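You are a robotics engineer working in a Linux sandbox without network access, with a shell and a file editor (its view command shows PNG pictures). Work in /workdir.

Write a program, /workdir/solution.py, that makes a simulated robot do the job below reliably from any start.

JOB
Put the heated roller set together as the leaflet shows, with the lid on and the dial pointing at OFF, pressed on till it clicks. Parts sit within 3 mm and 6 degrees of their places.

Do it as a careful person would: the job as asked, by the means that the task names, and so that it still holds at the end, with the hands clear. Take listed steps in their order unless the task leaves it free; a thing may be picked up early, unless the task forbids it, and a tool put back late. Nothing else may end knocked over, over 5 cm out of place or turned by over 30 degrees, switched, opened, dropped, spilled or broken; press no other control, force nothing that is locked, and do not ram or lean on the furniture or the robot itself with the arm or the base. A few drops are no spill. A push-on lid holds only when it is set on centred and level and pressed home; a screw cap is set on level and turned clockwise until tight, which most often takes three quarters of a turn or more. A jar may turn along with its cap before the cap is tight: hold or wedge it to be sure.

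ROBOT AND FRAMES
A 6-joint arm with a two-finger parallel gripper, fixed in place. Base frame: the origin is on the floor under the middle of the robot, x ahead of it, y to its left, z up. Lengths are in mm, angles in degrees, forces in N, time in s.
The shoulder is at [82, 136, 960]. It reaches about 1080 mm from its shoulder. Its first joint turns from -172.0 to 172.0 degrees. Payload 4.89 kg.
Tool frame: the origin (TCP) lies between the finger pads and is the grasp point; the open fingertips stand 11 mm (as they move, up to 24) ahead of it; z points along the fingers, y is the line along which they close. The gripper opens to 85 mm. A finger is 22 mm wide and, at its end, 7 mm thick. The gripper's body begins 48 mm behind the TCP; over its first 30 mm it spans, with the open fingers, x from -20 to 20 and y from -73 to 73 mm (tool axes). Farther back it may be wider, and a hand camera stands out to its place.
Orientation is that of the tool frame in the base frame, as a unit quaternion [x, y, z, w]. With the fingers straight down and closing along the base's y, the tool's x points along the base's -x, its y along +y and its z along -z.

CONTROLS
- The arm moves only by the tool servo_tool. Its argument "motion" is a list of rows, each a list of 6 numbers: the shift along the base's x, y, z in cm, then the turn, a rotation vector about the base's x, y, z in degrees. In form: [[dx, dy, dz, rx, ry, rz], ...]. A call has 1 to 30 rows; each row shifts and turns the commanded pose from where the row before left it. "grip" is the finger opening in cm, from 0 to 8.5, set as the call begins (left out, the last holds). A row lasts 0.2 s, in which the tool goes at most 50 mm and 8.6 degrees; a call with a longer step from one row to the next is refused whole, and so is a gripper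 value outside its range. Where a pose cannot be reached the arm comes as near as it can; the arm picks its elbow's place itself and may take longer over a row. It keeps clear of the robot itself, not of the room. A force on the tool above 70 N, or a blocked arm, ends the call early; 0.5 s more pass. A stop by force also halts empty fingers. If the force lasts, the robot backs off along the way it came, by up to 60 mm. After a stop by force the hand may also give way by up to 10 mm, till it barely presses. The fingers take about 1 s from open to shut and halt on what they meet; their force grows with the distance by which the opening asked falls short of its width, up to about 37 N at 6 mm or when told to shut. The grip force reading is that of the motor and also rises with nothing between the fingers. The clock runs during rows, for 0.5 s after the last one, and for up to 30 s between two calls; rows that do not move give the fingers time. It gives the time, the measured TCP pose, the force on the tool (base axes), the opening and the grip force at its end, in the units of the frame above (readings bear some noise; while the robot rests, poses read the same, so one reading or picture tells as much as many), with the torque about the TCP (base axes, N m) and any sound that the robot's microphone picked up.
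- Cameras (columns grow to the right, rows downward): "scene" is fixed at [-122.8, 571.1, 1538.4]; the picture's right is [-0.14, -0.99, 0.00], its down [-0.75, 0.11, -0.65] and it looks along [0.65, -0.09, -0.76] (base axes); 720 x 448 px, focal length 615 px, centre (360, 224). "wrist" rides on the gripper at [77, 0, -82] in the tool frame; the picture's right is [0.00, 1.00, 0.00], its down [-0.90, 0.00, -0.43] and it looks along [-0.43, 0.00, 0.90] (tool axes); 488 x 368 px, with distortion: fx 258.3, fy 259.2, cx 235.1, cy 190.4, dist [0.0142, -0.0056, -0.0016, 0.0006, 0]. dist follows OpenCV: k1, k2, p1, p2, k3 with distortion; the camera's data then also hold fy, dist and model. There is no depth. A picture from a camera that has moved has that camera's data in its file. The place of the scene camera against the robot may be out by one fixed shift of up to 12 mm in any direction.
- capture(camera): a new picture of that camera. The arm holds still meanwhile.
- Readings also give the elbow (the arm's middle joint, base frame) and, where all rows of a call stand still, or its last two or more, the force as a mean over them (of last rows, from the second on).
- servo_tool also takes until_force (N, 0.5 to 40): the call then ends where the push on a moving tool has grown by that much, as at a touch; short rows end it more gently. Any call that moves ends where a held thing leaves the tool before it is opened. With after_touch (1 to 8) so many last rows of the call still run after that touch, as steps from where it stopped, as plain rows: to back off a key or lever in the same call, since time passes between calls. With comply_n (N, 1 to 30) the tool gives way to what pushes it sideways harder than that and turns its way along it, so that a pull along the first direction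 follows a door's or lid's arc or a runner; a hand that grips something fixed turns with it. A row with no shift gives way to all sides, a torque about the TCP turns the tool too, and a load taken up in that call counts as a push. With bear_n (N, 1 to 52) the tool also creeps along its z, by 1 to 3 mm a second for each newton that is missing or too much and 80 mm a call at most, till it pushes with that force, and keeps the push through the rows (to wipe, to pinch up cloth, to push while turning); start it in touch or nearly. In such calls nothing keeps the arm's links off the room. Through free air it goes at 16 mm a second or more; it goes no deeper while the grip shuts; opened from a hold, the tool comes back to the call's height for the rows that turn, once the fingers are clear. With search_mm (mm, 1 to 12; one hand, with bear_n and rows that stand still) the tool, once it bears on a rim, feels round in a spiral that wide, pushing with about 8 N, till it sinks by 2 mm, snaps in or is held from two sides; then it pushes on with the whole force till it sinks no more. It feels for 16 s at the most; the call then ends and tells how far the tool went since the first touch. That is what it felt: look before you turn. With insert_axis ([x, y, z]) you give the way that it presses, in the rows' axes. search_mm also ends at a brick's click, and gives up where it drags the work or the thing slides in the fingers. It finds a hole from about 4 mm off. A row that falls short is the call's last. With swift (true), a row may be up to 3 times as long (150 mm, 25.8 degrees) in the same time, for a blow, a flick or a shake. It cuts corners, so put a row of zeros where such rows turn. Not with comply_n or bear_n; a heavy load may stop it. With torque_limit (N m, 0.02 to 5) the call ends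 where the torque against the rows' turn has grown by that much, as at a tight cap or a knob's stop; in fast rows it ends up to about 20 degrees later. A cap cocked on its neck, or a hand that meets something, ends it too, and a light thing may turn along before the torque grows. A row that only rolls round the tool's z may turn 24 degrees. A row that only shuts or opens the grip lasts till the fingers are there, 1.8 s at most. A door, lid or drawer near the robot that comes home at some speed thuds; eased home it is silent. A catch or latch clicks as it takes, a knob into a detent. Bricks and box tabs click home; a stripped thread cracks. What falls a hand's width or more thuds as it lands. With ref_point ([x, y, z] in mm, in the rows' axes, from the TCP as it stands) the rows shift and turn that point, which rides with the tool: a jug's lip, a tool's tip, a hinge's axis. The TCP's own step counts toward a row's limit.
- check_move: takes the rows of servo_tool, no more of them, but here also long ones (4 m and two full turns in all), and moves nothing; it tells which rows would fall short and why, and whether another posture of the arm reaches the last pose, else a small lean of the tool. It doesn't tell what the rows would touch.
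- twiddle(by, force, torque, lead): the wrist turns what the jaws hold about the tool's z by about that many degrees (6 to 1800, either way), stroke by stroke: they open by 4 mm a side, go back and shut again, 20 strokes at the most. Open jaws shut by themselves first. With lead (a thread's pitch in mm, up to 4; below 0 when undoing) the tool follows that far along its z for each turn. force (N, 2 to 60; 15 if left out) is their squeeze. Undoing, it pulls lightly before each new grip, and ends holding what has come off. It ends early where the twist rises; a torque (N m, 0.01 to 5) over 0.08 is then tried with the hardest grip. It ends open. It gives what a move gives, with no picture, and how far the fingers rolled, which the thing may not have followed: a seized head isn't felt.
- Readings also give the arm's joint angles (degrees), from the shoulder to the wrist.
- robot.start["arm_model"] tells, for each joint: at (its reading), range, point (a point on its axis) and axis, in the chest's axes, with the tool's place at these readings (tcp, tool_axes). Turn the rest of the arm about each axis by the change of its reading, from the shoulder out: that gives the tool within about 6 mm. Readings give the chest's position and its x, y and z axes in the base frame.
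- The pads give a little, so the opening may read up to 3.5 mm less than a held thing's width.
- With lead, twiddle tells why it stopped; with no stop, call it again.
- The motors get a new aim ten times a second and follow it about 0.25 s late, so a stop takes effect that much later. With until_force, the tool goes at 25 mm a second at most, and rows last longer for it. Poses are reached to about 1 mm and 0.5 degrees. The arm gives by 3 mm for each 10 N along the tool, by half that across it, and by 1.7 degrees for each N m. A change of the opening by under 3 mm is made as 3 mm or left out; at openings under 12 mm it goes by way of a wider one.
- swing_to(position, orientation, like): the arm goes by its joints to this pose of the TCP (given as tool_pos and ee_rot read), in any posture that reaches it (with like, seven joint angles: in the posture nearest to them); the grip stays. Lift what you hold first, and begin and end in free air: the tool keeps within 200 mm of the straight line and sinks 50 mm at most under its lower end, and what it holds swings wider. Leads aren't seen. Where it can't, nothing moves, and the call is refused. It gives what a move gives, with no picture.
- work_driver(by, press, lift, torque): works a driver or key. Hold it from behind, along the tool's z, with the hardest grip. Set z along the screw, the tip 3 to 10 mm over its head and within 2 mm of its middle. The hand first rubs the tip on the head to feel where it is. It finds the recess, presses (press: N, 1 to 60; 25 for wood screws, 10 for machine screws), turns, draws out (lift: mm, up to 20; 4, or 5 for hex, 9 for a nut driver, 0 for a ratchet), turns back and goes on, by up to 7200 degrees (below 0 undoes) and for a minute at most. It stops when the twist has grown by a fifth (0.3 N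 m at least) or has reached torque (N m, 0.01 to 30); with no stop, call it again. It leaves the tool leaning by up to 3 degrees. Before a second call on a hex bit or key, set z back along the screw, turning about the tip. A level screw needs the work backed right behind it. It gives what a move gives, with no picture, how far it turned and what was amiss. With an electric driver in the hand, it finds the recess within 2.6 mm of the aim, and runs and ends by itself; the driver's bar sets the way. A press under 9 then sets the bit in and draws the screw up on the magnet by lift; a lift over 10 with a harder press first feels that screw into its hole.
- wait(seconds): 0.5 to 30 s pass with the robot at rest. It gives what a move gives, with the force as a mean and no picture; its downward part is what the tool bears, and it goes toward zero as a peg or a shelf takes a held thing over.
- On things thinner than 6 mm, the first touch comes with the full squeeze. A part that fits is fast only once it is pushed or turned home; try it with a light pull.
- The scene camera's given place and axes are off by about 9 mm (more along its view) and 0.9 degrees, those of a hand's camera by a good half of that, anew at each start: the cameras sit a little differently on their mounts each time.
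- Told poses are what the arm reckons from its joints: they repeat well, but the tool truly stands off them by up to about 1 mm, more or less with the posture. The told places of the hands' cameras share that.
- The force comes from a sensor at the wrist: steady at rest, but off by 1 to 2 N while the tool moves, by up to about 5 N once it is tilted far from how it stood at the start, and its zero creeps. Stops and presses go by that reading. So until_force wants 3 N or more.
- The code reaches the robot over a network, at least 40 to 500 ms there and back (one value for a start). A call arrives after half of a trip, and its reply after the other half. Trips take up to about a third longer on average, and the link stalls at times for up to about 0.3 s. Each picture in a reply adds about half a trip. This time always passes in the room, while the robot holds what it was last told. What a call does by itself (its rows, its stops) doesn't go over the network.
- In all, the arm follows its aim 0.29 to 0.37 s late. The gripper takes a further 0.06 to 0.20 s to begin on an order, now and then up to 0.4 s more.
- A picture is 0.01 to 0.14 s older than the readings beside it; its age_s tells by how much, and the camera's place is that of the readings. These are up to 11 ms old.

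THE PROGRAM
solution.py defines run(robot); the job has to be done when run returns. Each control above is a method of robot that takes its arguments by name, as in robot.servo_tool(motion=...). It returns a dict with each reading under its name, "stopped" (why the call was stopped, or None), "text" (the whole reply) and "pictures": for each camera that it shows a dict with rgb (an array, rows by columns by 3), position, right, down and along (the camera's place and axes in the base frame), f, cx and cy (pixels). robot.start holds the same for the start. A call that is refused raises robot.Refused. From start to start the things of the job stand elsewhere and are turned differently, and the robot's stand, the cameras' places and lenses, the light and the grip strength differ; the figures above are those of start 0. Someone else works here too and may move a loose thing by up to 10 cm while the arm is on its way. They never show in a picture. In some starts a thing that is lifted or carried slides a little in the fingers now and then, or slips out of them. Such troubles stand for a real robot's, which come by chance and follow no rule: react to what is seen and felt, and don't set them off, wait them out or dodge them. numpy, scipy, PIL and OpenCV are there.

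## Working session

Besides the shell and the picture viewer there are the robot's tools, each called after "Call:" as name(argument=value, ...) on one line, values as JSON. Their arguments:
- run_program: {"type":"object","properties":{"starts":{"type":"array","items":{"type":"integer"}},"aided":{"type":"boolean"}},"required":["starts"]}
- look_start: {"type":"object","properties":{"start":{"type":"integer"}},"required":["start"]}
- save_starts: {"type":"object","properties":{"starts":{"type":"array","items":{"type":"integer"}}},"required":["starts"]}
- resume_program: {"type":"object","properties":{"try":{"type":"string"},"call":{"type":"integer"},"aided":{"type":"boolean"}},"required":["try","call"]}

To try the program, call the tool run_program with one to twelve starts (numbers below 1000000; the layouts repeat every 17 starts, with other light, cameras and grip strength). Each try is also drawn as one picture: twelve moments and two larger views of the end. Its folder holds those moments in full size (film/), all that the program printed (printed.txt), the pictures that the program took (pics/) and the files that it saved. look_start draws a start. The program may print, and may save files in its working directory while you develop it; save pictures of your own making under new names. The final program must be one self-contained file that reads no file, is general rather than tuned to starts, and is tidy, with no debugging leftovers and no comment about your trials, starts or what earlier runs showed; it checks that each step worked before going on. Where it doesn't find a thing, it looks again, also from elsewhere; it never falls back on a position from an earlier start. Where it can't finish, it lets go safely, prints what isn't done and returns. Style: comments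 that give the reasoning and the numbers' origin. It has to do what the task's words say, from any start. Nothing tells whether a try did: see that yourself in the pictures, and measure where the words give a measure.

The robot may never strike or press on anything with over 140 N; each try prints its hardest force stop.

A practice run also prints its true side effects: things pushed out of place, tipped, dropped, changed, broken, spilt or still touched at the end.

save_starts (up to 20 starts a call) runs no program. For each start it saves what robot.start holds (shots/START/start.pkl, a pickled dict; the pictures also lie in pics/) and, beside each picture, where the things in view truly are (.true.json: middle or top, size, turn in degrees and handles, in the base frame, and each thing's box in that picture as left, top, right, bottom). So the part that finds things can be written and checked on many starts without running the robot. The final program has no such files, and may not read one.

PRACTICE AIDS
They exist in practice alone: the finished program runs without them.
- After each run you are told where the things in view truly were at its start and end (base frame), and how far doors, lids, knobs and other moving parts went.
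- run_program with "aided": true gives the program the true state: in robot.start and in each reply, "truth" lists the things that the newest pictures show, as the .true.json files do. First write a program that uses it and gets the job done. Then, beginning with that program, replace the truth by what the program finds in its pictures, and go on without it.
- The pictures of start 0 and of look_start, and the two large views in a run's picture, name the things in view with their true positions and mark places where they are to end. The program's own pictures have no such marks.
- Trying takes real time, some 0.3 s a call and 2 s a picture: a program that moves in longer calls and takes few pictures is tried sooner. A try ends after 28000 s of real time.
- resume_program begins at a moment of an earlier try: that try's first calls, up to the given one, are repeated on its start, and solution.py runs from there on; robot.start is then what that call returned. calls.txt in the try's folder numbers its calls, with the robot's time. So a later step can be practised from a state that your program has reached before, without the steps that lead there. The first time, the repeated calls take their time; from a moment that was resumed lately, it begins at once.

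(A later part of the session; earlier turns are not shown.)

```bash
cd /workdir; cat src/f_fit.py src/g_calibrate.py src/h_find.py
```

```text
# ---------------------------------------------------------------- fitting outlines to pictures

def hidden(points, rays, thing, length):
    """Whether rays from the points pass through a thing within the given length."""
    middle, size = apply(thing.pose, thing.kind.middle), norm(thing.kind.half)
    nearest = ((middle - points) * rays).sum(1)
    check = norm(points + nearest[:, None] * rays - middle, axis=1) < size
    result = np.zeros(len(points), bool)
    if check.any():
        # March by the distance to the surface, but at least half a clamp's wall.
        run = np.maximum(nearest[check] - size, 0.6)
        start, way = apply(inv(thing.pose), points[check]), rays[check] @ thing.pose[:3, :3]
        hit = np.zeros(len(run), bool)
        for _ in range(28):
            gap = thing.kind.distance(start + run[:, None] * way)
            hit |= (gap < -0.3) & (run < length)
            run += np.maximum(gap, 1.2)
            if (hit | (run > nearest[check] + size)).all():
                break
        result[check] = hit
    return result


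class Edges:
    """The points on the outlines of some things that one picture should show."""

    def __init__(self, view, things, others=(), only=slice(None)):
        self.view = view
        rows = []
        for thing in things:
            eye = apply(inv(thing.pose), view.eye)
            for outline in thing.kind.outlines[only]:
                local, tangents = outline.trace(eye)
                points = apply(thing.pose, local)
                # A hull also spans a clamp's gap, where there is nothing to see.
                keep = thing.kind.distance(local) < (0.7 if outline.hull and thing.kind.bore else np.inf)
                if outline.joined:
                    keep &= ~hidden(points, unit(points - view.eye), thing, 200)
                rows += [(p, t, outline) for p, t in zip(points[keep], tangents[keep] @ thing.pose[:3, :3].T)]
        points, tangents = (np.array([row[i] for row in rows]).reshape(-1, 3) for i in (0, 1))
        pixels = view.project(points)
        along = view.project(points + 0.2 * tangents) - pixels
        keep = view.inside(pixels, 3) & (norm(along, axis=1) > 0.05 * view.scale(things[0].place))
        for thing in (t for t in (*things, *others, *view.hand) if t.kind is not LID):
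            keep[keep] = ~hidden(points[keep], unit(view.eye - points[keep]), thing,
                                 norm(view.eye - things[0].place))
        self.share = keep.sum() / max(len(keep), 1)
        self.points = points[keep]
        self.normals = unit(along[keep])[:, ::-1] * (-1, 1)
        self.outlines = [row[2] for row, kept in zip(rows, keep) if kept]
        self.shades = np.array([outline.shade or "" for outline in self.outlines])
        self.weights = np.array([outline.weight for outline in self.outlines])

    def evidence(self, pixels):
        """For trial positions (..., point, 2): contrast across the line, and how much it
        looks like the wanted edge (0 to 1).  Wood grain stays under 2 % per pixel."""
        contrast = self.view.across(None, pixels, self.normals)
        match = contrast ** 2 / (contrast ** 2 + 0.05 ** 2)
        for shade in set(self.shades) - {""}:
            pick = self.shades == shade
            slope = self.view.across(shade, pixels[..., pick, :], self.normals[pick])
            match[..., pick] *= np.clip(slope / 0.04, 0, 1)
        return contrast, match

    def seek(self, points, span):
        """Distance in pixels along each normal to the nearest good edge, and its merit."""
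        offsets = np.arange(-span - 1, span + 1.1, 0.5)
        contrast, match = self.evidence(self.view.project(points) + offsets[:, None, None] * self.normals)
        middle = contrast[2:-2]
        peak = (middle >= contrast[1:-3]) & (middle >= contrast[3:-1])
        merit = match[2:-2] * peak
        i = (merit / (1 + (offsets[2:-2, None] / span) ** 2 * 2)).argmax(0)
        n = np.arange(len(points))
        before, top, after = contrast[i, n], contrast[i + 2, n], contrast[i + 4, n]
        fine = (after - before) / (2 * np.maximum(2 * top - before - after, 1e-4))
        return offsets[i + 2] + fine.clip(-0.6, 0.6), merit[i, n]


def sweep(edges, moves):
    """Score (0 to 1) of each of many trial motions."""
    total, count = np.zeros(len(moves)), 1e-9
    for e in edges:
        if len(e.points):
            trial = np.einsum("mij,nj->mni", moves[:, :3, :3], e.points) + moves[:, None, :3, 3]
            total += e.evidence(e.view.project(trial))[1] @ e.weights
            count += e.weights.sum()
    return total / count


def grid(frame, *ranges):
    """Motions in a frame, for all combinations of the values given for its six freedoms."""
    six = np.array(list(itertools.product(*map(np.atleast_1d, ranges))), float)
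    moves = np.tile(np.eye(4), (len(six), 1, 1))
    moves[:, :3, :3] = Rotation.from_rotvec(six[:, 3:], degrees=True).as_matrix()
    moves[:, :3, 3] = six[:, :3]
    return frame @ moves @ inv(frame)


def span(half, step):
    return np.arange(-np.ceil(half / step), np.ceil(half / step) + 1) * step


def settle(edges, frame, leeway, spans=(2.5, 1.5, 1.5)):
    """The motion that lays the outlines on the pictures' edges, by robust least squares.
    `leeway` is the expected size of its six parts in `frame`.  Also gives the share of the
    outlines that was found within a pixel, and the uncertainty of the six parts."""
    edges = [e for e in edges if len(e.points)]
    six, leeway = np.zeros(6), np.array(leeway, float) + 1e-6
    if not edges:
        return np.eye(4), 0.0, leeway
    moved = lambda x, e: apply(frame @ motion(x) @ inv(frame), e.points)
    weights = np.concatenate([e.weights for e in edges])
    slopes = np.concatenate([np.column_stack([
        ((e.view.project(moved(0.1 * step, e)) - e.view.project(e.points)) * e.normals).sum(1) / 0.1
        for step in np.eye(6)]) for e in edges])
    for reach in spans:
        offsets, merits = np.concatenate([e.seek(moved(six, e), reach) for e in edges], axis=1)
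        offsets, errors = offsets + slopes @ six, offsets
        for _ in range(6):
            # An edge is good to about 0.4 pixels; neighbours err alike, so four count as one.
            trust = weights * merits / (1 + (errors / (0.4 * reach)) ** 2) / (4 * 0.4 ** 2)
            normal = (slopes.T * trust) @ slopes + np.diag(leeway ** -2)
            six = np.linalg.solve(normal, slopes.T @ (trust * offsets))
            errors = offsets - slopes @ six
    found = np.average((abs(errors) < 1) * np.minimum(2 * merits, 1), weights=weights)
    return frame @ motion(six) @ inv(frame), found, np.sqrt(np.diag(inv(normal)))
# ---------------------------------------------------------------- calibrating the hand's camera

def roller_tops(views, table):
    """The white discs on the rollers: their rough places, and (view, number, pixel) for each
    time that one was seen."""
    places, sightings = [], []
    for view, kind in itertools.product(views, ROLLERS):
        body = view.colour(kind.colour)
        for pixels in blobs(ndimage.binary_fill_holes(body) & ~body, 8):
            foot = view.on_level(pixels.mean(0), table + kind.height) - kind.height * UP
            thing = Thing(kind, shift(foot))
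            move, found, _ = settle([Edges(view, [thing], only=slice(1))], thing.pose, (3, 3, 0, 0, 0, 0))
            thing.pose = move @ thing.pose
            top = thing.place + kind.height * UP
            if found < 0.7 or settle([Edges(view, [thing])], shift(top), (0, 0, 0, 3, 3, 0))[1] < 0.6:
                continue
            # Told places err by up to 20 mm; rollers stand 60 mm and more apart.
            same = [i for i, place in enumerate(places) if norm(place - top) < 40]
            if not same:
                places.append(top)
            sightings.append((view, same[0] if same else len(places) - 1, view.project(top)))
    return places, sightings


def calibrate(views, table):
    """The camera's told mount, its correction, and the table's height; None if the views do
    not settle them.  Only with the right correction do the rays to a roller's top meet, which
    fixes all but the camera's distance along the tool; the open pads in the picture fix that."""
    mounts = np.array([inv(view.tool) @ view.told for view in views])
    mount = shift(mounts[:, :3, 3].mean(0))
    mount[:3, :3] = Rotation.from_matrix(mounts[:, :3, :3]).mean().as_matrix()
    places, sightings = roller_tops(views, table)
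    if len(sightings) - len(places) < 6:
        return None
    # In the mean of all pictures the room is washed out and only the hand is sharp.
    still = View({**views[0].picture, "rgb": np.mean([view.rgb for view in views], 0)})
    marks = apply(still.told @ inv(mount), [PAD_EDGES[i, 0] * (1, side, 1) for i in (2, 5) for side in (-1, 1)])

    def errors(x, pads):
        fix = motion(x[:6])
        tops = np.column_stack([x[7:].reshape(-1, 2), np.full(len(places), x[6] + ROLLERS[0].height)])
        seen = [view.project(tops[i], view.told @ fix) - pixel for view, i, pixel in sightings]
        seen += [] if pads is None else [*(still.project(marks, still.told @ fix) - pads)]
        # Pixels are good to 0.3; the mount is out by some 5 mm (8 along its view) and 0.5 degrees.
        return np.concatenate([np.ravel(seen) / 0.3, x[:6] / (5, 5, 8, 0.5, 0.5, 0.5), [(x[6] - table) / 30]])

    x = np.concatenate([np.zeros(6), [table], np.ravel([place[:2] for place in places])])
    x = least_squares(errors, x, loss="soft_l1", args=(None,)).x
    pads = Thing(PADS, still.correct(mount, motion(x[:6])).tool)
    moves = grid(pads.pose, span(6, 0.7), span(3.5, 0.7), span(24, 1.2), 0, 0, 0)
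    pads.pose = moves[sweep([Edges(still, [pads])], moves).argmax()] @ pads.pose
    move, found, _ = settle([Edges(still, [pads])], pads.pose, (2, 2, 2, 0.2, 0.2, 0.2))
    result = least_squares(errors, x, loss="soft_l1",
                           args=(still.project(apply(move @ pads.pose @ inv(still.tool), marks)),))
    if found < 0.7 or np.median(abs(result.fun)) > 1.5:
        return None
    return mount, motion(result.x[:6]), result.x[6]
# ---------------------------------------------------------------- finding the parts

def from_above(view, image, centre, half, cell):
    """A picture laid out on the level of `centre`: values, where they are valid, and places."""
    ticks = span(half, cell)
    points = centre + np.stack(np.broadcast_arrays(ticks, ticks[:, None], 0.0), -1)
    pixels = view.project(points)
    steep = unit(view.eye - points)[..., 2] > 0.5
    valid = view.inside(pixels) & (view.sample(view.clear().astype(np.float32), pixels) > 0.99) & steep
    return view.sample(image, pixels), valid, points


def peaks(score, size, least):
    rows, columns = np.nonzero((score == ndimage.maximum_filter(score, size)) & (score > least))
    return sorted(zip(rows, columns), key=lambda at: -score[at])


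def guess_clamps(kind, views, centre, half):
    """A clamp's top is a thin bright ring that all views put in the same place."""
    cell = 1.25
    r = np.hypot(*np.meshgrid(span(26, cell), span(26, cell))).astype(np.float32)
    ring = lambda at: np.exp(-(r - at) ** 2) / np.exp(-(r - at) ** 2).sum()
    kernel = ring(kind.radius - 1.1) - (ring(kind.radius - 5) + ring(kind.radius + 2.8)) / 2
    total, count = 0, 0.5
    for view in views:
        image, valid, points = from_above(view, np.log(view.rgb[..., 2] + 15), centre + kind.height * UP, half, cell)
        ridge = cv2.morphologyEx(image, cv2.MORPH_TOPHAT, cv2.getStructuringElement(cv2.MORPH_ELLIPSE, (7, 7)))
        whole = cv2.erode(valid.astype(np.uint8), np.ones((19, 19)))
        total = total + cv2.filter2D(np.tanh(ridge / 0.25) * valid, -1, kernel) * whole
        count = count + whole
    return [shift(points[at] - kind.height * UP) for at in peaks(total / count, 21, 0.14)[:5]]


def guess_guard(views, centre, half):
    """The guard is a slate rectangle with a lighter border; either way round, so far."""
    cell = 4.0
    total, count = 0, 0.2
    for view in views:
        image, valid, points = from_above(view, view.shade("slate"), centre + 6 * UP, half, cell)
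        if valid.any():
            total, count = total + np.tanh(2 * (image - np.median(image[valid]))) * valid, count + valid
    if np.isscalar(total):
        return []
    offsets = np.stack(np.broadcast_arrays(span(116, cell), span(116, cell)[:, None], 3.0), -1)
    yaws, scores = np.arange(0, 180, 5), []
    for yaw in yaws:
        gap = (abs(apply(turn(-yaw), offsets)) - GUARD.half)[..., :2].max(-1)
        inside, border = (gap < -2) & (gap > -25), (gap > 3) & (gap < 14)
        scores.append(cv2.filter2D(total / count, -1, inside / inside.sum() - border / border.sum()))
    return [shift(points[at] - 6 * UP) @ turn(yaws[np.argmax(scores, 0)[at]] + flip)
            for at in peaks(np.max(scores, 0), 31, 0.25)[:3] for flip in (0, 180)]


def guess_base(views, table):
    """The base is told by its dark red lamp, and its turn by the marks in line with that."""
    for view in views:
        red = (abs(wrap(view.hsv[..., 0])) < 22) & (view.hsv[..., 1] > 0.3)
        for pixels in blobs(red, 10):
            lamp = view.on_level(pixels.mean(0), table + DECK)
            if 35 < len(pixels) / view.scale(lamp) ** 2 < 130:
                line = lamp + direction(np.arange(0.0, 360.0))[:, None] * np.r_[42:69:1.5, 115:134:1.5][:, None]
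                spots = [view.project(line + side * np.cross(UP, unit(line - lamp))) for side in (0, -7, 7)]
                on, left, right = (view.sample(view.shade("dark"), spot) for spot in spots)
                ink = np.tanh((on - np.maximum(left, right)) / 0.15) * view.inside(spots[0])
                if ink.mean(1).max() > 0.3:
                    yield shift(lamp) @ turn(float(ink.mean(1).argmax())) @ shift(-LAMP)


def guess_coloured(kind, views, table):
    """Rollers, the dial and the lid's handle are patches of colour of a known size."""
    body = kind.outlines[0 if kind is LID else 1].points
    size = np.sort(np.ptp(body, axis=0))
    for view in views:
        for pixels in blobs(ndimage.binary_fill_holes(view.colour(kind.colour)), 30):
            place = view.on_level(pixels.mean(0), table + body[:, 2].mean())
            if 0.5 * size[0] * size[1] < len(pixels) / view.scale(place) ** 2 < 2.5 * size[1] * size[2]:
                points = view.on_level(pixels, place[2])[:, :2]
                longest = np.linalg.eigh(np.cov(points.T))[1][:, 1]
                yield shift(place[0], place[1], table) @ turn(heading(longest))


def guesses(kind, views, centre, half):
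    if kind.bore:
        return guess_clamps(kind, views, centre, half)
    if kind is GUARD:
        return guess_guard(views, centre, half)
    return guess_base(views, centre[2]) if kind is BASE else guess_coloured(kind, views, centre[2])


def measure(thing, views, others, reach=0.0, yaws=(0.0,), leeway=(2, 2, 0.3, 0, 0, 3)):
    """Moves a standing thing to where the pictures show it, searching `reach` mm around it at
    each of the given turns.  Returns how much of its outline was found there (0 to 1)."""
    middle = apply(thing.pose, thing.kind.middle)
    views = [view for view in views if view.inside(view.project(middle), -20)]
    views = sorted(views, key=lambda view: -view.scale(middle))[:4]
    if not views:
        return 0.0
    trace = lambda pose: [Edges(view, [Thing(thing.kind, pose)], others) for view in views]
    step = 1.3 / views[0].scale(middle)
    trials = []
    for yaw in yaws:
        pose = thing.pose @ turn(yaw)
        moves = grid(pose, span(reach, step), span(reach, step), 0, 0, 0, 0)
        scores = sweep(trace(pose), moves)
        trials.append((scores.max(), moves[scores.argmax()] @ pose))
    thing.pose = max(trials, key=lambda trial: trial[0])[1]
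    for _ in range(2):
        edges = trace(thing.pose)
        move, found, _ = settle(edges, thing.pose, leeway)
        thing.pose = move @ thing.pose
    return found if max(e.share for e in edges) > (0.2 if thing.kind.bore else 0.3) else 0.0


def find(kind, views, centre, half, others):
    """All standing things of a kind within `half` of `centre` (on the table), best first."""
    results, tried = [], []
    for pose in guesses(kind, views, centre, half):
        thing = Thing(kind, pose)
        near = lambda other: norm(other[:3, 3] - thing.place) < 14 and (other[:3, 0] @ pose[:3, 0] > 0 or kind is not GUARD)
        taken = any(other.distance(apply(pose, kind.middle)) < 6 or norm(other.place - thing.place) < 25 for other in others)
        if taken or any(map(near, tried)) or abs(thing.place - centre).max() > half:
            continue
        tried.append(pose)
        if kind.bore:
            measure(thing, views, others, 0, np.arange(0, 360, 15))
            found = measure(thing, views, others, 1.5, span(12, 6))
        elif kind is DIAL:
            measure(thing, views, others, 6)
            found = measure(thing, views, others, 0, np.arange(0, 360, 10))
        else:
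            found = measure(thing, views, others, 8, (0,) if kind in ROLLERS else span(4, 2) * (3 if kind is LID else 1))
        results.append((found, thing))
    best = []
    for found, thing in sorted(results, key=lambda result: -result[0]):
        if all(norm(thing.place - other.place) > 25 for _, other in best):
            best.append((found, thing))
    return best


def find_leaflet(views, centre):
    """The leaflet leans behind the set and is the one tall thing near it.  Its print is matched
    between views; the steep plane that holds most of those points is the board."""
    sift, matcher, features, cloud = cv2.SIFT_create(), cv2.BFMatcher(), [], []
    for view in views:
        grey = cv2.normalize(view.rgb.mean(-1), None, 0, 255, cv2.NORM_MINMAX, cv2.CV_8U)
        spots, looks = sift.detectAndCompute(grey, view.clear().astype(np.uint8))
        if len(spots) > 1:
            features.append((view, view.ray([spot.pt for spot in spots]), looks))
    for (a, rays_a, looks_a), (b, rays_b, looks_b) in itertools.combinations(features, 2):
        for first, second in matcher.knnMatch(looks_a, looks_b, k=2):
            rays = np.column_stack([rays_a[first.queryIdx], -rays_b[first.trainIdx]])
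            if first.distance < 0.8 * second.distance and norm(rays.sum(1)) > 0.12:
                runs, miss, *_ = np.linalg.lstsq(rays, b.eye - a.eye, rcond=None)
                point = a.eye + runs[0] * rays[:, 0]
                if miss.sum() < 2 ** 2 and 10 < point[2] - centre[2] < 350 and norm(point - centre) < 700:
                    cloud.append(point)
    if len(cloud) < 15:
        return None
    cloud = np.array(cloud)
    a, b, c = cloud[np.random.default_rng(0).integers(len(cloud), size=(3, 3000))]
    normals = unit(np.cross(b - a, c - a))
    on = abs(((cloud - a[:, None]) * normals[:, None]).sum(-1)) < 4
    steep = (0.15 < abs(normals[:, 2])) & (abs(normals[:, 2]) < 0.75)
    board = cloud[on[(on.sum(1) * steep).argmax()]]
    board = board[norm(board - np.median(board, 0), axis=1) < 330]
    if len(board) < 15 or np.ptp(board[:, 2]) < 70:
        return None
    normal = np.linalg.svd(board - board.mean(0))[2][2]
    normal *= np.sign(normal[2])
    along = unit(np.cross(UP, normal))
    pose = shift(board.mean(0))
    pose[:3, :3] = np.column_stack([along, np.cross(normal, along), normal])
    pose = pose @ shift(0, (centre[2] - pose[2, 3]) / pose[2, 1], 0)
    # It is an A3 sheet, 420 by 297, whose print stops 15 mm short of the edges.  The obstacle
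    # covers every place that the sheet can have, given the print that was seen.
    left, right = np.percentile(apply(inv(pose), board)[:, 0], (2, 98))
    half = max(405 - (right - left) / 2, 215)
    return Thing(Kind("leaflet", [block((left + right) / 2, 152, half, 152, -8, 1)]), pose)
```

```bash
cd /workdir; cat dev/build.py dev/t_survey.py dev/d0.py dev/lg.py dev/t_find.py
```

```text
import sys,glob
# build.py [tail files...]: concatenates src/*.py and dev tails into solution.py
parts=[open(f).read().strip('\n') for f in sorted(glob.glob('src/*.py'))+sys.argv[1:]]
open('solution.py','w').write('\n\n\n'.join(parts)+'\n')
import pickle
def run(robot):
    arm=Arm(robot)
    room=lambda P: np.full(len(P),99.)
    c=rough_centre(View(robot.start['pictures']['scene']),740)
    log=[]
    def look(name,target,height,dyaw,leans=(0,-10,-20,-30,-40)):
        for lean in leans:
            T=hand(arm.inward(target)+dyaw,lean)
            sight=T[:3,:3]@[-np.sin(np.radians(14)),0,np.cos(np.radians(14))]
            eye=T[:3,:3]@[77,0,-82]
            T[:3,3]=target-sight*(target[2]-height-eye[2])/sight[2]-eye
            if arm.reaches(T): break
        arm.travel(T,min(height,arm.goal[2,3]) if height<1000 else height,room)
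        r=robot.capture(camera='wrist')
        log.append(dict(name=name,pic=r['pictures']['wrist'],tool=arm.pose,goal=arm.goal,width=arm.width,truth=r.get('truth')))

    c[2]=760
    look('c',c,1040,0)
    b=[x for x in robot.start['truth'] if 'base' in x['name']][0]
    B=np.array([*b['centre'][:2],760.])
    out=-direction(arm.inward(B)); left=np.cross(UP,out)
    for i,(r,t,dy) in enumerate([(-150,-230,-20),(-170,0,0),(-150,230,20),(90,230,0),(90,0,0),(90,-230,0)]):
        look('h%d'%i,B+r*out+t*left,1040,dy)
    B[2]=778
    for i,(dy,h,le) in enumerate([(-80,940,(0,-10,-20,-30)),(-10,930,(-35,)),(10,940,(10,0,-10,-20,-30)),(80,940,(0,-10,-20,-30))]):
        look('b%d'%i,B,h,dy,le)
    pickle.dump(dict(log=log,start=robot.start),open('log.pkl','wb'))
import sys,glob,pickle,time,json
exec('\n'.join(open(f).read() for f in sorted(glob.glob('/workdir/src/*.py'))))
SURV=sorted(glob.glob('/workdir/runs/01[01]_start*'),key=lambda s:int(s.split('start')[1]))
def load(run): return pickle.load(open(run+'/log.pkl','rb'))
def kind_of(n):
    for i,s in enumerate(('large','medium','small')):
        if n.startswith(s): return CLAMPS[i] if 'clamp' in n else ROLLERS[i]
    for k,v in (('base',BASE),('guard',GUARD),('lid',LID),('dial',DIAL)):
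        if k in n: return v
def true_things(ts):
    out=[]
    for t in ts:
        k=kind_of(t['name'])
        if k is None: continue
        T=shift(t['centre'][0],t['centre'][1],t['foot_top_z'][0])@turn(t['yaw'])
        if k.bore: T=T@shift(0,-k.radius*(1-np.cos(np.radians(GAP)))/2,0)
        out.append(Thing(k,T))
    return out
def draw(view,edges,sc=3,moves=None,im=None):
    im=cv2.resize(view.rgb.astype(np.uint8)[:,:,::-1],None,fx=sc,fy=sc,interpolation=cv2.INTER_CUBIC) if im is None else im
    for e in edges:
        if not len(e.points): continue
        o,m=e.seek(e.points,1.5)
        for p,oo,mm in zip(view.project(e.points),o,m):
            q=((p+.5)*sc-.5)*8
            cv2.circle(im,(int(q[0]),int(q[1])),8,(0,255,0) if abs(oo)<1 and mm>.3 else (0,0,255),-1,cv2.LINE_AA,3)
    return im
def montage(ims,cols,out='/tmp/m.png'):
    H=max(i.shape[0] for i in ims);W=max(i.shape[1] for i in ims)
    ims=[cv2.copyMakeBorder(i,0,H-i.shape[0],0,W-i.shape[1],0) for i in ims]
    while len(ims)%cols: ims.append(ims[0]*0)
    cv2.imwrite(out,np.vstack([np.hstack(ims[i:i+cols]) for i in range(0,len(ims),cols)]))
np.set_printoptions(suppress=True,precision=2,linewidth=170)
def views_of(run,n=99):
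    D=load(run); mount,fix,z=pickle.load(open('/tmp/fix.pkl','rb'))[run]
    ts={}
    for tr in [D['start']['truth']]+[l['truth'] for l in D['log']]:
        for t in tr: ts[t['name'],tuple(t['centre'])]=t
    return [View(l['pic'],l['tool'],l['width']).correct(mount,fix) for l in D['log'][:n]],true_things(ts.values()),z,ts
import sys,cv2,numpy as np,pickle
# lg.py out cols scale run [indices or names]
out,cols,sc,run=sys.argv[1],int(sys.argv[2]),float(sys.argv[3]),sys.argv[4]
log=pickle.load(open(f'{run}/log.pkl','rb'))['log']
sel=sys.argv[5:]
idx=[]
for s in sel:
    if '-' in s: a,b=s.split('-'); idx+=range(int(a),min(int(b)+1,len(log)))
    else: idx.append(int(s))
ims=[]
for i in idx or range(len(log)):
    im=log[i]['pic']['rgb'][:,:,::-1]
    im=cv2.resize(im,None,fx=sc,fy=sc,interpolation=cv2.INTER_CUBIC if sc>1 else cv2.INTER_AREA)
    cv2.putText(im,'%d %s'%(i,log[i]['name']),(3,14),0,.5,(0,0,255),1); ims.append(im)
while len(ims)%cols: ims.append(ims[0]*0)
cv2.imwrite(out,np.vstack([np.hstack(ims[i:i+cols]) for i in range(0,len(ims),cols)]))
exec(open('/workdir/dev/d0.py').read())
for run in SURV:
    vs,th,z,_=views_of(run,7); t=time.time(); c=th[0].place*(1,1,0)+z*UP
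    others=[];s=''
    for k in [BASE,*ROLLERS,GUARD,LID,DIAL,*CLAMPS]:
        R=find(k,vs,c,520,others); T=[x for x in th if x.kind is k]; s+=' |'+k.name[0]+k.name[-1]
        for f,x in R:
            y=min(T,key=lambda y:norm(y.place-x.place)); d=norm(y.place-x.place); a=wrap(heading(x.pose[:3,0])-heading(y.pose[:3,0]))
            if k is LID: a=wrap(2*a)/2
            if d<8: s+=' %.2f'%f+('' if d<1.3 else '(%.1fmm)'%d)+('' if k in ROLLERS or abs(a)<3 else '(%d°)'%a); others.append(x)
            else: s+=' x%.2f'%f
        n=sum(o.kind is k for o in others)
        if n<len(T): s+=' MISS'
    print(run[-2:],s,'%.0fs'%(time.time()-t))
```

```bash
cd /workdir; cat dev/mech0.py; ls runs; ls runs/006_start0 | head -30; cat runs/006_start0/printed.txt | head -80; ls /tmp/*.pkl /tmp/*.py
```

```text
import numpy as np, cv2, pickle, json, time
from scipy.spatial.transform import Rotation as Rot
def down(yaw):
    # tool pointing down; tool x (camera side) points along yaw
    c,s=np.cos(np.radians(yaw)),np.sin(np.radians(yaw))
    x=np.array([c,s,0.]); z=np.array([0,0,-1.]); return np.column_stack([x,np.cross(z,x),z])
CAM_T=np.array([77.,0,-82]); CAM_R=np.array([[0,1,0],[-0.9024,0,-0.4309],[-0.4309,0,0.9024]]).T
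def cam_pose(eye,target,downhint):
    a=np.array(target,float)-eye; a/=np.linalg.norm(a)
    r=np.cross(downhint,a); r/=np.linalg.norm(r); d=np.cross(a,r)
    R=np.column_stack([r,d,a])@CAM_R.T
    return np.array(eye)-R@CAM_T,R
class Arm:
    def __init__(s,robot):
        s.r=robot; s.last=robot.start; s.n=0
    @property
    def p(s): return np.array(s.last['tool_pos'])
    @property
    def R(s): return Rot.from_quat(s.last['ee_rot']).as_matrix()
    def servo(s,**k):
        s.last=s.r.servo_tool(**k)
        if s.last['stopped']: print('STOP',s.last['stopped'])
        return s.last
    def move(s,p,R=None,step=45,**k):
        R=s.R if R is None else R
        d=np.array(p)-s.p; rv=Rot.from_matrix(R@s.R.T).as_rotvec(degrees=True)
        n=int(max(1,np.ceil(np.linalg.norm(d)/step),np.ceil(np.linalg.norm(rv)/8)))
        row=[*(d/n/10),*(rv/n)]
        row=[float(x) for x in row]
        while n>0:
            m=min(n,30); n-=m
            r=s.servo(motion=[row]*m,**k)
            if r['stopped']: break
        return r
    def snap(s,name,cam='wrist'):
        r=s.r.capture(camera=cam)
        pickle.dump(r,open(name+'.pkl','wb'))
        return r
def wrap(a): return (a+180)%360-180
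class B(Arm):
    def __init__(s,r):
        super().__init__(r); s.cp=s.p; s.cy=np.degrees(np.arctan2(s.R[1,0],s.R[0,0]))
    def go(s,p,yaw=None,step=40,**k):
        p=np.array(p,float); d=p-s.cp
        if yaw is None: dy=0
        else:
            j=s.last['joint angles']; a0=np.degrees(np.arctan2(s.cp[1],s.cp[0]));a1=np.degrees(np.arctan2(p[1],p[0]))
            dy=wrap(yaw-s.cy); j7=j[6]+(a1-a0)-dy
            dy+=j7-wrap(j7)
        n=int(max(1,np.ceil(np.linalg.norm(d)/step),np.ceil(abs(dy)/8)))
        row=[float(x) for x in [*(d/n/10),0,0,dy/n]]
        while n>0:
            m=min(n,29); n-=m
            r=s.servo(motion=[row]*m+([[0]*6] if n==0 else []),**k)
            if r['stopped']: break
        s.cp=p; s.cy+=dy
        if r['stopped']: s.cp=s.p
        return r
    def rep(s,t):
        l=s.last; print(t,l['time'],l['tool_pos'],(s.p-s.cp).round(1),'F',l['ft_force'],'T',l['wrist_torque'],'w',l['gripper_width'],l['grasp_force'],l['joint angles'][6],[x for x in l['text'].split('\n') if x.split(':')[0] not in ('time','tool_pos','ee_rot','ft_force','wrist_torque','gripper_width','grasp_force','joint angles','elbow','chest position','chest axes',"joints allow a turn about the tool's z of")])
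    def grip(s,w): return s.servo(motion=[[0]*6]*2,grip=w/10)
def rz(a,v):
    c,s=np.cos(np.radians(a)),np.sin(np.radians(a)); return np.array([c*v[0]-s*v[1],s*v[0]+c*v[1]])
def run(robot):
    A=B(robot)
    by=39.55; bp=np.array([547,577.1])
    def job(name,xy,yaw,z,w,loc,pyaw,dz,ent,force=10,sq=0):
        A.go([*A.cp[:2],930]); A.go([*xy,930],yaw,grip=(w+20)/10); A.go([*xy,z+45]); A.snap(name+'_a'); A.go([*xy,z],until_force=8); A.rep(name+' down'); A.snap(name+'_b')
        A.grip(sq); A.rep('grip'); A.snap(name+'_c')
        A.go([*xy,z+160]); A.rep('lift'); A.snap(name+'_d')
        t=bp+rz(by,loc)
        A.go([*t,z+160],pyaw); A.go([*t,z+dz+ent+8]); A.rep('above'); A.snap(name+'_e')
        A.go([*t,z+dz+ent-6],until_force=force,step=3); A.rep('enter')
        A.go([*t,z+dz-2],until_force=force,step=4); A.rep('in')
        if name=='dial':
            for i in range(6):
                A.go(A.cp-[0,0,2],until_force=30,step=2); A.rep('press')
        A.snap(name+'_f')
        A.grip(w+6); A.rep('open'); A.go(A.cp+[0,0,70]); A.rep('up'); A.snap(name+'_g')
        print([(x['name'],x['centre'],x['yaw'],x['tilt']) for x in A.last['truth'] if np.linalg.norm(np.array(x['centre'][:2])-t)<30])
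    job('guard',np.array([433.8,765])+rz(-43,[0,-26.5]),-43-90,772,6,[0,-6.7],by-90,38,48)
    job('rL1',[368.6,535],220,796,34,[-54,46.3],by-90,42,44)
    job('rM',[288.6,722],220,796,28,[0,46.3],by-90,42,44)
    job('rL2',[455,409],220,796,34,[54,46.3],by-90,42,44)
    job('cM',np.array([291,534])+rz(-128,[0,-2]),-128-90,783,33,[0,46.3],by-90,45,53)
    job('cL1',np.array([408,477])+rz(-14,[0,-2.3]),-14-90,783,39,[-54,46.3],by-90,45,53)
    job('cL2',np.array([406,361])+rz(105,[0,-2.3]),105+90,783,39,[54,46.3],by+90,45,53)
    job('rS1',[500.6,342],220,796,23,[-44,-6.7],by-90,42,44)
    job('rS2',[261,646],220,796,23,[44,-6.7],by-90,42,44)
    job('cS1',np.array([408,663])+rz(-106,[0,-1.7]),-106-90,783,29,[-44,-6.7],by-90,45,53)
    job('cS2',np.array([282,471])+rz(36,[0,-1.7]),36-90,783,29,[44,-6.7],by-90,45,53)
    job('dial',[635,285],270,768,26,[21.7,-60.6],270+99+by-180+180,38,9)
    job('lid',[712,455],126,839,12,[0,19.8],by+180,38,60)
    A.go(A.cp+[0,0,50]); A.snap('end')
002_start7
003_start0
004_start0
005_start0
006_start0
007_start0
008_start0
010_start1
010_start16
011_start0
011_start10
011_start11
011_start13
011_start2
011_start3
011_start4
011_start5
011_start6
011_start7
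011_start8
011_start9
cL1_a.pkl
cL1_b.pkl
cL1_c.pkl
cL1_d.pkl
cL1_e.pkl
cL1_f.pkl
cL1_g.pkl
cL2_a.pkl
cL2_b.pkl
cL2_c.pkl
cL2_d.pkl
cL2_e.pkl
cL2_f.pkl
cL2_g.pkl
cM_a.pkl
cM_b.pkl
cM_c.pkl
cM_d.pkl
cM_e.pkl
cM_f.pkl
cM_g.pkl
cS1_a.pkl
cS1_b.pkl
cS1_c.pkl
cS1_d.pkl
cS1_e.pkl
cS1_f.pkl
cS1_g.pkl
cS2_a.pkl
cS2_b.pkl
guard down 10.4 [415.3, 745.9, 772.1] [-0.4  0.3  0.1] F [-0.3, 0.2, 1.2] T [-0.02, -0.05, -0.01] w 26.4 0.0 8.2 []
grip 12.2 [415.3, 745.8, 772.1] [-0.4  0.2  0.1] F [-0.3, -0.1, 1.5] T [0.02, -0.06, -0.01] w 5.9 35.7 8.2 ['mean force: [-0.14, 0.08, 1.4]']
lift 14.1 [415.6, 746.2, 932.0] [-0.1  0.6  0. ] F [-0.6, 0.3, -1.6] T [-0.05, -0.09, 0.0] w 5.9 36.2 8.2 []
above 18.6 [551.0, 572.1, 865.9] [-0.3  0.2 -0.1] F [0.0, 0.3, 0.1] T [-0.06, -0.01, 0.02] w 5.9 35.5 -90.2 []
enter 20.6 [550.0, 572.1, 851.6] [-1.3  0.2 -0.4] F [-1.5, 3.0, -0.4] T [0.01, -0.02, 0.12] w 5.9 36.1 -90.4 []
in 23.7 [550.9, 571.3, 812.1] [-0.4 -0.6  4.1] F [-1.6, -1.9, 7.6] T [0.3, 0.39, 0.1] w 5.9 35.6 -90.7 []
open 25.5 [551.0, 571.2, 812.0] [-0.3 -0.7  4. ] F [-0.1, 0.5, 0.5] T [-0.06, -0.02, 0.01] w 12.1 0.1 -90.7 ['mean force: [-0.12, 0.63, 0.59]']
up 26.8 [550.9, 571.5, 878.3] [-0.4 -0.4  0.3] F [-0.3, 0.8, -0.3] T [-0.13, -0.06, -0.03] w 12.1 0.0 -90.3 []
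[('heated roller base', [547.0, 577.0, 783.0], 40.0, 0), ('grey heat guard', [534.0, 592.0, 792.0], 40.0, 0)]
rL1 down 35.8 [368.5, 534.9, 796.4] [-0.1 -0.1  0.4] F [-0.7, -0.1, 1.1] T [0.04, -0.1, 0.03] w 53.9 0.0 7.5 []
grip 37.6 [368.5, 534.9, 796.6] [-0.1 -0.1  0.6] F [-0.5, 0.0, 1.2] T [0.01, -0.07, 0.02] w 33.5 36.6 7.5 ['mean force: [-0.4, 0.06, 1.19]']
lift 39.4 [368.3, 534.5, 956.3] [-0.3 -0.5  0.3] F [-0.4, 0.3, 0.0] T [-0.03, -0.05, -0.01] w 33.5 36.8 7.5 []
above 44.1 [474.8, 577.7, 889.6] [-1.1 -0.7 -0.4] F [-0.2, 0.0, 0.2] T [0.0, -0.02, 0.01] w 33.5 36.9 -85.8 []
enter 46.1 [475.3, 578.2, 876.7] [-0.6 -0.2  0.7] F [0.1, 0.4, 0.0] T [0.02, -0.08, 0.0] w 33.5 36.7 -85.8 []
in 49.0 [475.3, 578.2, 840.4] [-0.6 -0.2  4.4] F [-1.5, -1.6, 8.9] T [-0.04, -0.04, 0.01] w 33.5 36.7 -85.9 []
open 50.8 [475.3, 578.3, 840.4] [-0.6 -0.1  4.4] F [-0.7, 0.5, 0.7] T [-0.07, -0.09, 0.0] w 40.3 0.0 -85.8 ['mean force: [-0.46, 0.59, 0.91]']
up 52.1 [475.4, 578.3, 906.7] [-0.5 -0.1  0.7] F [-0.1, 0.7, 0.5] T [-0.09, 0.0, 0.0] w 40.3 0.0 -85.8 []
[('large heated roller', [476.0, 578.0, 812.0], 50.0, 0)]
rM down 60.9 [288.1, 722.1, 795.8] [-0.5  0.1 -0.2] F [-1.1, 0.4, 0.1] T [-0.05, -0.16, 0.01] w 48.4 0.1 22.2 []
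grip 62.7 [288.1, 722.2, 795.9] [-0.5  0.2 -0.1] F [-1.0, 0.1, -0.1] T [0.0, -0.14, 0.01] w 27.6 36.8 22.2 ['mean force: [-0.91, 0.46, 0.14]']
lift 64.5 [288.1, 722.1, 956.3] [-0.5  0.1  0.3] F [-0.6, 0.3, -0.3] T [-0.04, -0.1, 0.0] w 27.6 36.9 22.2 []
above 69.2 [516.8, 613.2, 889.9] [-0.7  0.4 -0.1] F [-0.9, 0.6, -0.5] T [-0.08, -0.12, 0.01] w 27.6 36.6 -86.3 []
enter 71.2 [517.3, 613.0, 875.8] [-0.2  0.2 -0.2] F [-0.3, 0.1, 0.1] T [-0.01, -0.05, 0.02] w 27.6 36.8 -86.4 []
in 74.1 [517.4, 612.4, 840.1] [-0.1 -0.4  4.1] F [-1.3, -1.7, 8.8] T [0.06, 0.04, 0.02] w 27.6 36.9 -86.5 []
open 75.9 [517.3, 612.4, 840.1] [-0.2 -0.4  4.1] F [-0.2, 0.2, 0.4] T [0.01, -0.03, 0.0] w 34.4 0.1 -86.4 ['mean force: [-0.3, 0.2, 0.42]']
up 77.2 [516.7, 612.6, 905.7] [-0.8 -0.2 -0.3] F [0.0, 0.3, -0.1] T [-0.02, 0.01, 0.0] w 34.4 0.0 -86.3 []
[('grey heat guard', [534.0, 592.0, 792.0], 40.0, 0), ('medium heated roller', [518.0, 612.0, 812.0], 141.0, 0)]
rL2 down 86.0 [454.7, 408.9, 796.2] [-0.3 -0.1  0.2] F [-0.5, 0.2, 1.0] T [-0.03, -0.06, 0.03] w 54.2 0.0 -7.6 []
grip 88.0 [454.7, 408.8, 796.2] [-0.3 -0.2  0.2] F [-0.5, 0.7, 0.6] T [-0.09, -0.06, 0.03] w 0.0 20.1 -7.6 ['mean force: [-0.5, 0.46, 0.75]']
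lift 89.8 [454.3, 408.6, 955.7] [-0.7 -0.4 -0.3] F [-0.7, 0.6, -0.5] T [-0.07, -0.07, 0.01] w 0.0 20.1 -7.6 []
above 94.5 [559.1, 646.2, 889.7] [-0.1 -1.  -0.3] F [-0.3, 0.2, 0.4] T [-0.03, -0.04, 0.02] w 0.0 20.4 -86.5 []
enter 96.5 [558.9, 646.2, 876.2] [-0.3 -1.   0.2] F [0.6, 0.1, 0.5] T [0.01, 0.1, 0.03] w 0.0 20.1 -86.4 []
STOP stopped in row 10: the force on the tool changed by as much as was asked; the commanded pose now lies on the row's line, as far along as the tool got
in 99.0 [558.9, 646.3, 849.7] [0. 0. 0.] F [-1.3, 0.5, 1.2] T [-0.01, -0.22, 0.02] w 0.0 22.0 -86.4 ["stopped in row 10: the force on the tool changed by as much as was asked; the commanded pose now lies on the row's line, as far along as the tool got"]
open 100.8 [558.9, 646.2, 849.7] [ 0.  -0.1  0. ] F [-1.0, 0.0, 0.9] T [-0.01, -0.14, 0.02] w 40.0 0.1 -86.5 ['mean force: [-1.15, 0.0, 0.89]']
up 102.1 [559.1, 646.2, 919.9] [ 0.2 -0.1  0.2] F [-1.0, -0.3, -0.3] T [0.04, -0.14, 0.02] w 40.0 0.0 -86.4 []
[]
cM down 112.7 [290.2, 535.1, 782.4] [ 0.8 -0.1 -0.6] F [-0.4, 0.0, 0.7] T [-0.01, -0.03, 0.01] w 52.7 0.0 91.6 []
grip 114.3 [290.2, 535.1, 782.5] [ 0.8 -0.1 -0.5] F [-0.2, 0.1, 0.8] T [-0.01, -0.01, 0.02] w 33.2 37.2 91.6 ['mean force: [-0.32, 0.22, 0.79]']
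lift 116.1 [290.1, 535.1, 943.2] [ 0.7 -0.1  0.2] F [-0.7, 0.3, -0.1] T [-0.05, -0.1, 0.0] w 33.2 36.9 91.6 []
above 122.6 [519.3, 612.2, 888.8] [ 1.8 -0.6 -0.2] F [0.1, 0.3, 0.2] T [-0.03, 0.01, 0.03] w 33.2 37.2 -86.4 []
STOP stopped in row 6: the force on the tool changed by as much as was asked; the commanded pose now lies on the row's line, as far along as the tool got
enter 124.5 [519.2, 612.4, 882.4] [0. 0. 0.] F [-0.1, -0.1, 1.3] T [0.0, 0.0, 0.02] w 33.2 36.3 -86.4 ["stopped in row 6: the force on the tool changed by as much as was asked; the commanded pose now lies on the row's line, as far along as the tool got"]
STOP stopped in row 3: the force on the tool changed by as much as was asked; the commanded pose now lies on the row's line, as far along as the tool got
in 125.7 [519.3, 612.6, 882.4] [0. 0. 0.] F [0.1, -0.2, 1.5] T [0.02, 0.02, 0.01] w 33.2 36.6 -86.4 ["stopped in row 3: the force on the tool changed by as much as was asked; the commanded pose now lies on the row's line, as far along as the tool got"]
open 127.1 [519.2, 612.6, 882.4] [-0.1  0.   0. ] F [-0.4, 0.4, 0.5] T [-0.05, -0.04, 0.01] w 39.7 0.0 -86.4 ['mean force: [-0.22, -0.04, 0.66]']
up 128.4 [519.5, 612.7, 952.1] [ 0.2  0.1 -0.3] F [-0.3, 0.6, -0.7] T [-0.09, -0.06, 0.0] w 39.7 0.3 -86.4 []
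[('grey heat guard', [534.0, 592.0, 792.0], 40.0, 0), ('medium heated roller', [518.0, 612.0, 812.0], 141.0, 0), ('medium roller clamp', [517.0, 614.0, 806.0], 36.0, 0)]
cL1 down 136.3 [408.1, 475.1, 783.3] [0.7 0.3 0.3] F [0.1, -0.3, 0.7] T [0.06, 0.02, 0.0] w 59.5 0.1 -35.2 []
grip 138.1 [408.1, 475.0, 783.4] [0.7 0.2 0.4] F [-0.2, -0.1, 0.4] T [0.02, 0.0, 0.01] w 39.1 36.2 -35.2 ['mean force: [-0.05, -0.18, 0.32]']
lift 139.9 [407.7, 474.6, 943.1] [ 0.3 -0.2  0.1] F [0.2, 0.0, -0.7] T [0.0, 0.03, 0.0] w 39.1 36.0 -35.2 []
above 143.6 [476.1, 578.4, 889.0] [ 0.2 -0.   0. ] F [-0.4, 0.2, 0.0] T [-0.03, -0.06, 0.01] w 39.1 36.3 -86.1 []
enter 145.6 [476.2, 578.9, 874.9] [ 0.3  0.5 -0.1] F [0.0, 0.9, -0.1] T [-0.13, 0.0, 0.0] w 39.1 35.7 -86.1 []
STOP stopped in row 14: the force on the tool changed by as much as was asked; the commanded pose now lies on the row's line, as far along as the tool got
in 149.1 [476.0, 578.8, 831.0] [0. 0. 0.] F [-0.3, 0.6, 1.4] T [-0.09, -0.07, 0.02] w 39.1 36.3 -86.1 ["stopped in row 14: the force on the tool changed by as much as was asked; the commanded pose now lies on the row's line, as far along as the tool got"]
open 150.5 [476.0, 578.7, 831.0] [ 0.  -0.1  0. ] F [-0.7, 0.2, 0.2] T [-0.03, -0.11, 0.02] w 45.3 0.1 -86.1 ['mean force: [-0.51, 0.42, 0.4]']
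up 151.8 [475.9, 578.6, 901.1] [-0.1 -0.2  0.1] F [0.0, 0.3, -1.0] T [-0.02, 0.01, 0.01] w 45.3 0.0 -86.1 []
[('large roller clamp', [475.0, 580.0, 806.0], 40.0, 0), ('large heated roller', [476.0, 578.0, 812.0], 50.0, 0)]
cL2 down 161.2 [408.8, 361.3, 783.4] [ 0.6 -0.3  0.4] F [0.1, -0.5, 0.2] T [0.08, 0.03, 0.02] w 59.2 0.1 15.8 []
grip 163.7 [408.8, 361.3, 783.5] [ 0.6 -0.3  0.5] F [0.2, -0.6, 0.4] T [0.09, 0.05, 0.02] w 39.1 35.5 15.8 ['mean force: [0.0, -0.61, 0.24]']
lift 165.5 [408.6, 361.5, 943.0] [ 0.4 -0.1  0. ] F [-0.1, -0.1, -1.0] T [0.01, -0.01, -0.01] w 39.1 35.6 15.8 []
above 169.6 [560.2, 646.5, 888.9] [ 1.  -0.7 -0.1] F [-0.7, 0.3, -0.4] T [-0.04, -0.1, 0.02] w 39.1 35.8 93.4 []
enter 171.6 [559.8, 646.5, 874.9] [ 0.6 -0.7 -0.1] F [-0.4, -0.4, 0.7] T [0.06, -0.04, 0.01] w 39.1 36.0 93.5 []
in 175.1 [560.1, 646.8, 827.6] [ 0.9 -0.4  1.6] F [-0.5, -0.1, 4.1] T [-0.07, 0.03, 0.02] w 39.1 35.8 93.5 []
open 176.5 [560.1, 646.8, 825.6] [ 0.9 -0.4 -0.4] F [0.0, -0.4, 0.7] T [0.06, 0.0, 0.04] w 45.3 0.0 93.5 ['mean force: [-0.09, -0.36, 1.38]']
up 177.8 [560.1, 646.9, 895.6] [ 0.9 -0.3 -0.4] F [0.0, -0.1, 0.3] T [0.02, -0.01, 0.01] w 45.3 0.1 93.5 []
[('large roller clamp', [558.0, 649.0, 802.0], 40.0, 0)]
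rS1 down 186.6 [501.4, 342.0, 795.5] [ 0.8  0.  -0.5] F [-0.5, 0.1, 0.2] T [-0.01, -0.07, 0.03] w 42.5 0.2 -16.0 []
grip 188.4 [501.4, 342.0, 795.6] [ 0.8  0.  -0.4] F [-0.2, 0.1, 0.0] T [-0.02, -0.05, 0.03] w 22.9 37.3 -16.0 ['mean force: [-0.33, 0.09, -0.02]']
lift 190.2 [500.4, 341.7, 955.6] [-0.2 -0.3 -0.4] F [-0.5, 0.0, -0.8] T [0.0, -0.08, 0.0] w 22.9 37.0 -16.0 []
above 195.1 [517.9, 543.7, 889.3] [ 0.6 -0.2 -0.7] F [-0.5, -0.4, 1.0] T [0.06, -0.07, 0.01] w 22.9 37.0 -90.3 []
enter 197.2 [517.4, 544.2, 875.9] [ 0.1  0.3 -0.1] F [-0.8, 0.3, -0.1] T [0.12, 0.12, 0.02] w 22.9 36.9 -90.3 []
STOP stopped in row 11: the force on the tool changed by as much as was asked; the commanded pose now lies on the row's line, as far along as the tool got
in 200.1 [517.2, 544.2, 839.5] [0. 0. 0.] F [-0.2, 0.7, 1.6] T [0.01, 0.05, 0.02] w 22.9 37.3 -90.3 ["stopped in row 11: the force on the tool changed by as much as was asked; the commanded pose now lies on the row's line, as far along as the tool got"]
open 201.5 [517.3, 544.2, 839.6] [0.1 0.  0.1] F [0.6, 0.5, 1.3] T [-0.06, 0.09, 0.02] w 28.8 0.1 -90.3 ['mean force: [0.35, 0.32, 1.3]']
up 202.8 [517.2, 544.3, 909.0] [ 0.   0.1 -0.5] F [0.5, -0.4, -0.6] T [0.05, 0.07, 0.0] w 28.8 0.0 -90.3 []
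[('small heated roller', [518.0, 544.0, 812.0], 72.0, 0)]
rS2 down 211.6 [260.3, 646.0, 795.8] [-0.7  0.  -0.2] F [0.0, 0.1, 0.8] T [0.0, 0.01, 0.02] w 42.8 0.0 21.7 []
grip 213.4 [260.2, 646.0, 795.9] [-0.8  0.  -0.1] F [-0.1, -0.1, 0.9] T [0.04, -0.01, 0.02] w 22.9 37.0 21.7 ['mean force: [-0.04, -0.1, 0.78]']
lift 215.2 [260.3, 646.1, 956.1] [-0.7  0.1  0.1] F [-0.3, -0.2, -0.2] T [0.04, -0.04, -0.01] w 22.9 37.1 21.7 []
/tmp/a.py
/tmp/dim.py
/tmp/dim2.py
/tmp/fix.pkl
/tmp/o.py
/tmp/st.py
/tmp/t.py
```

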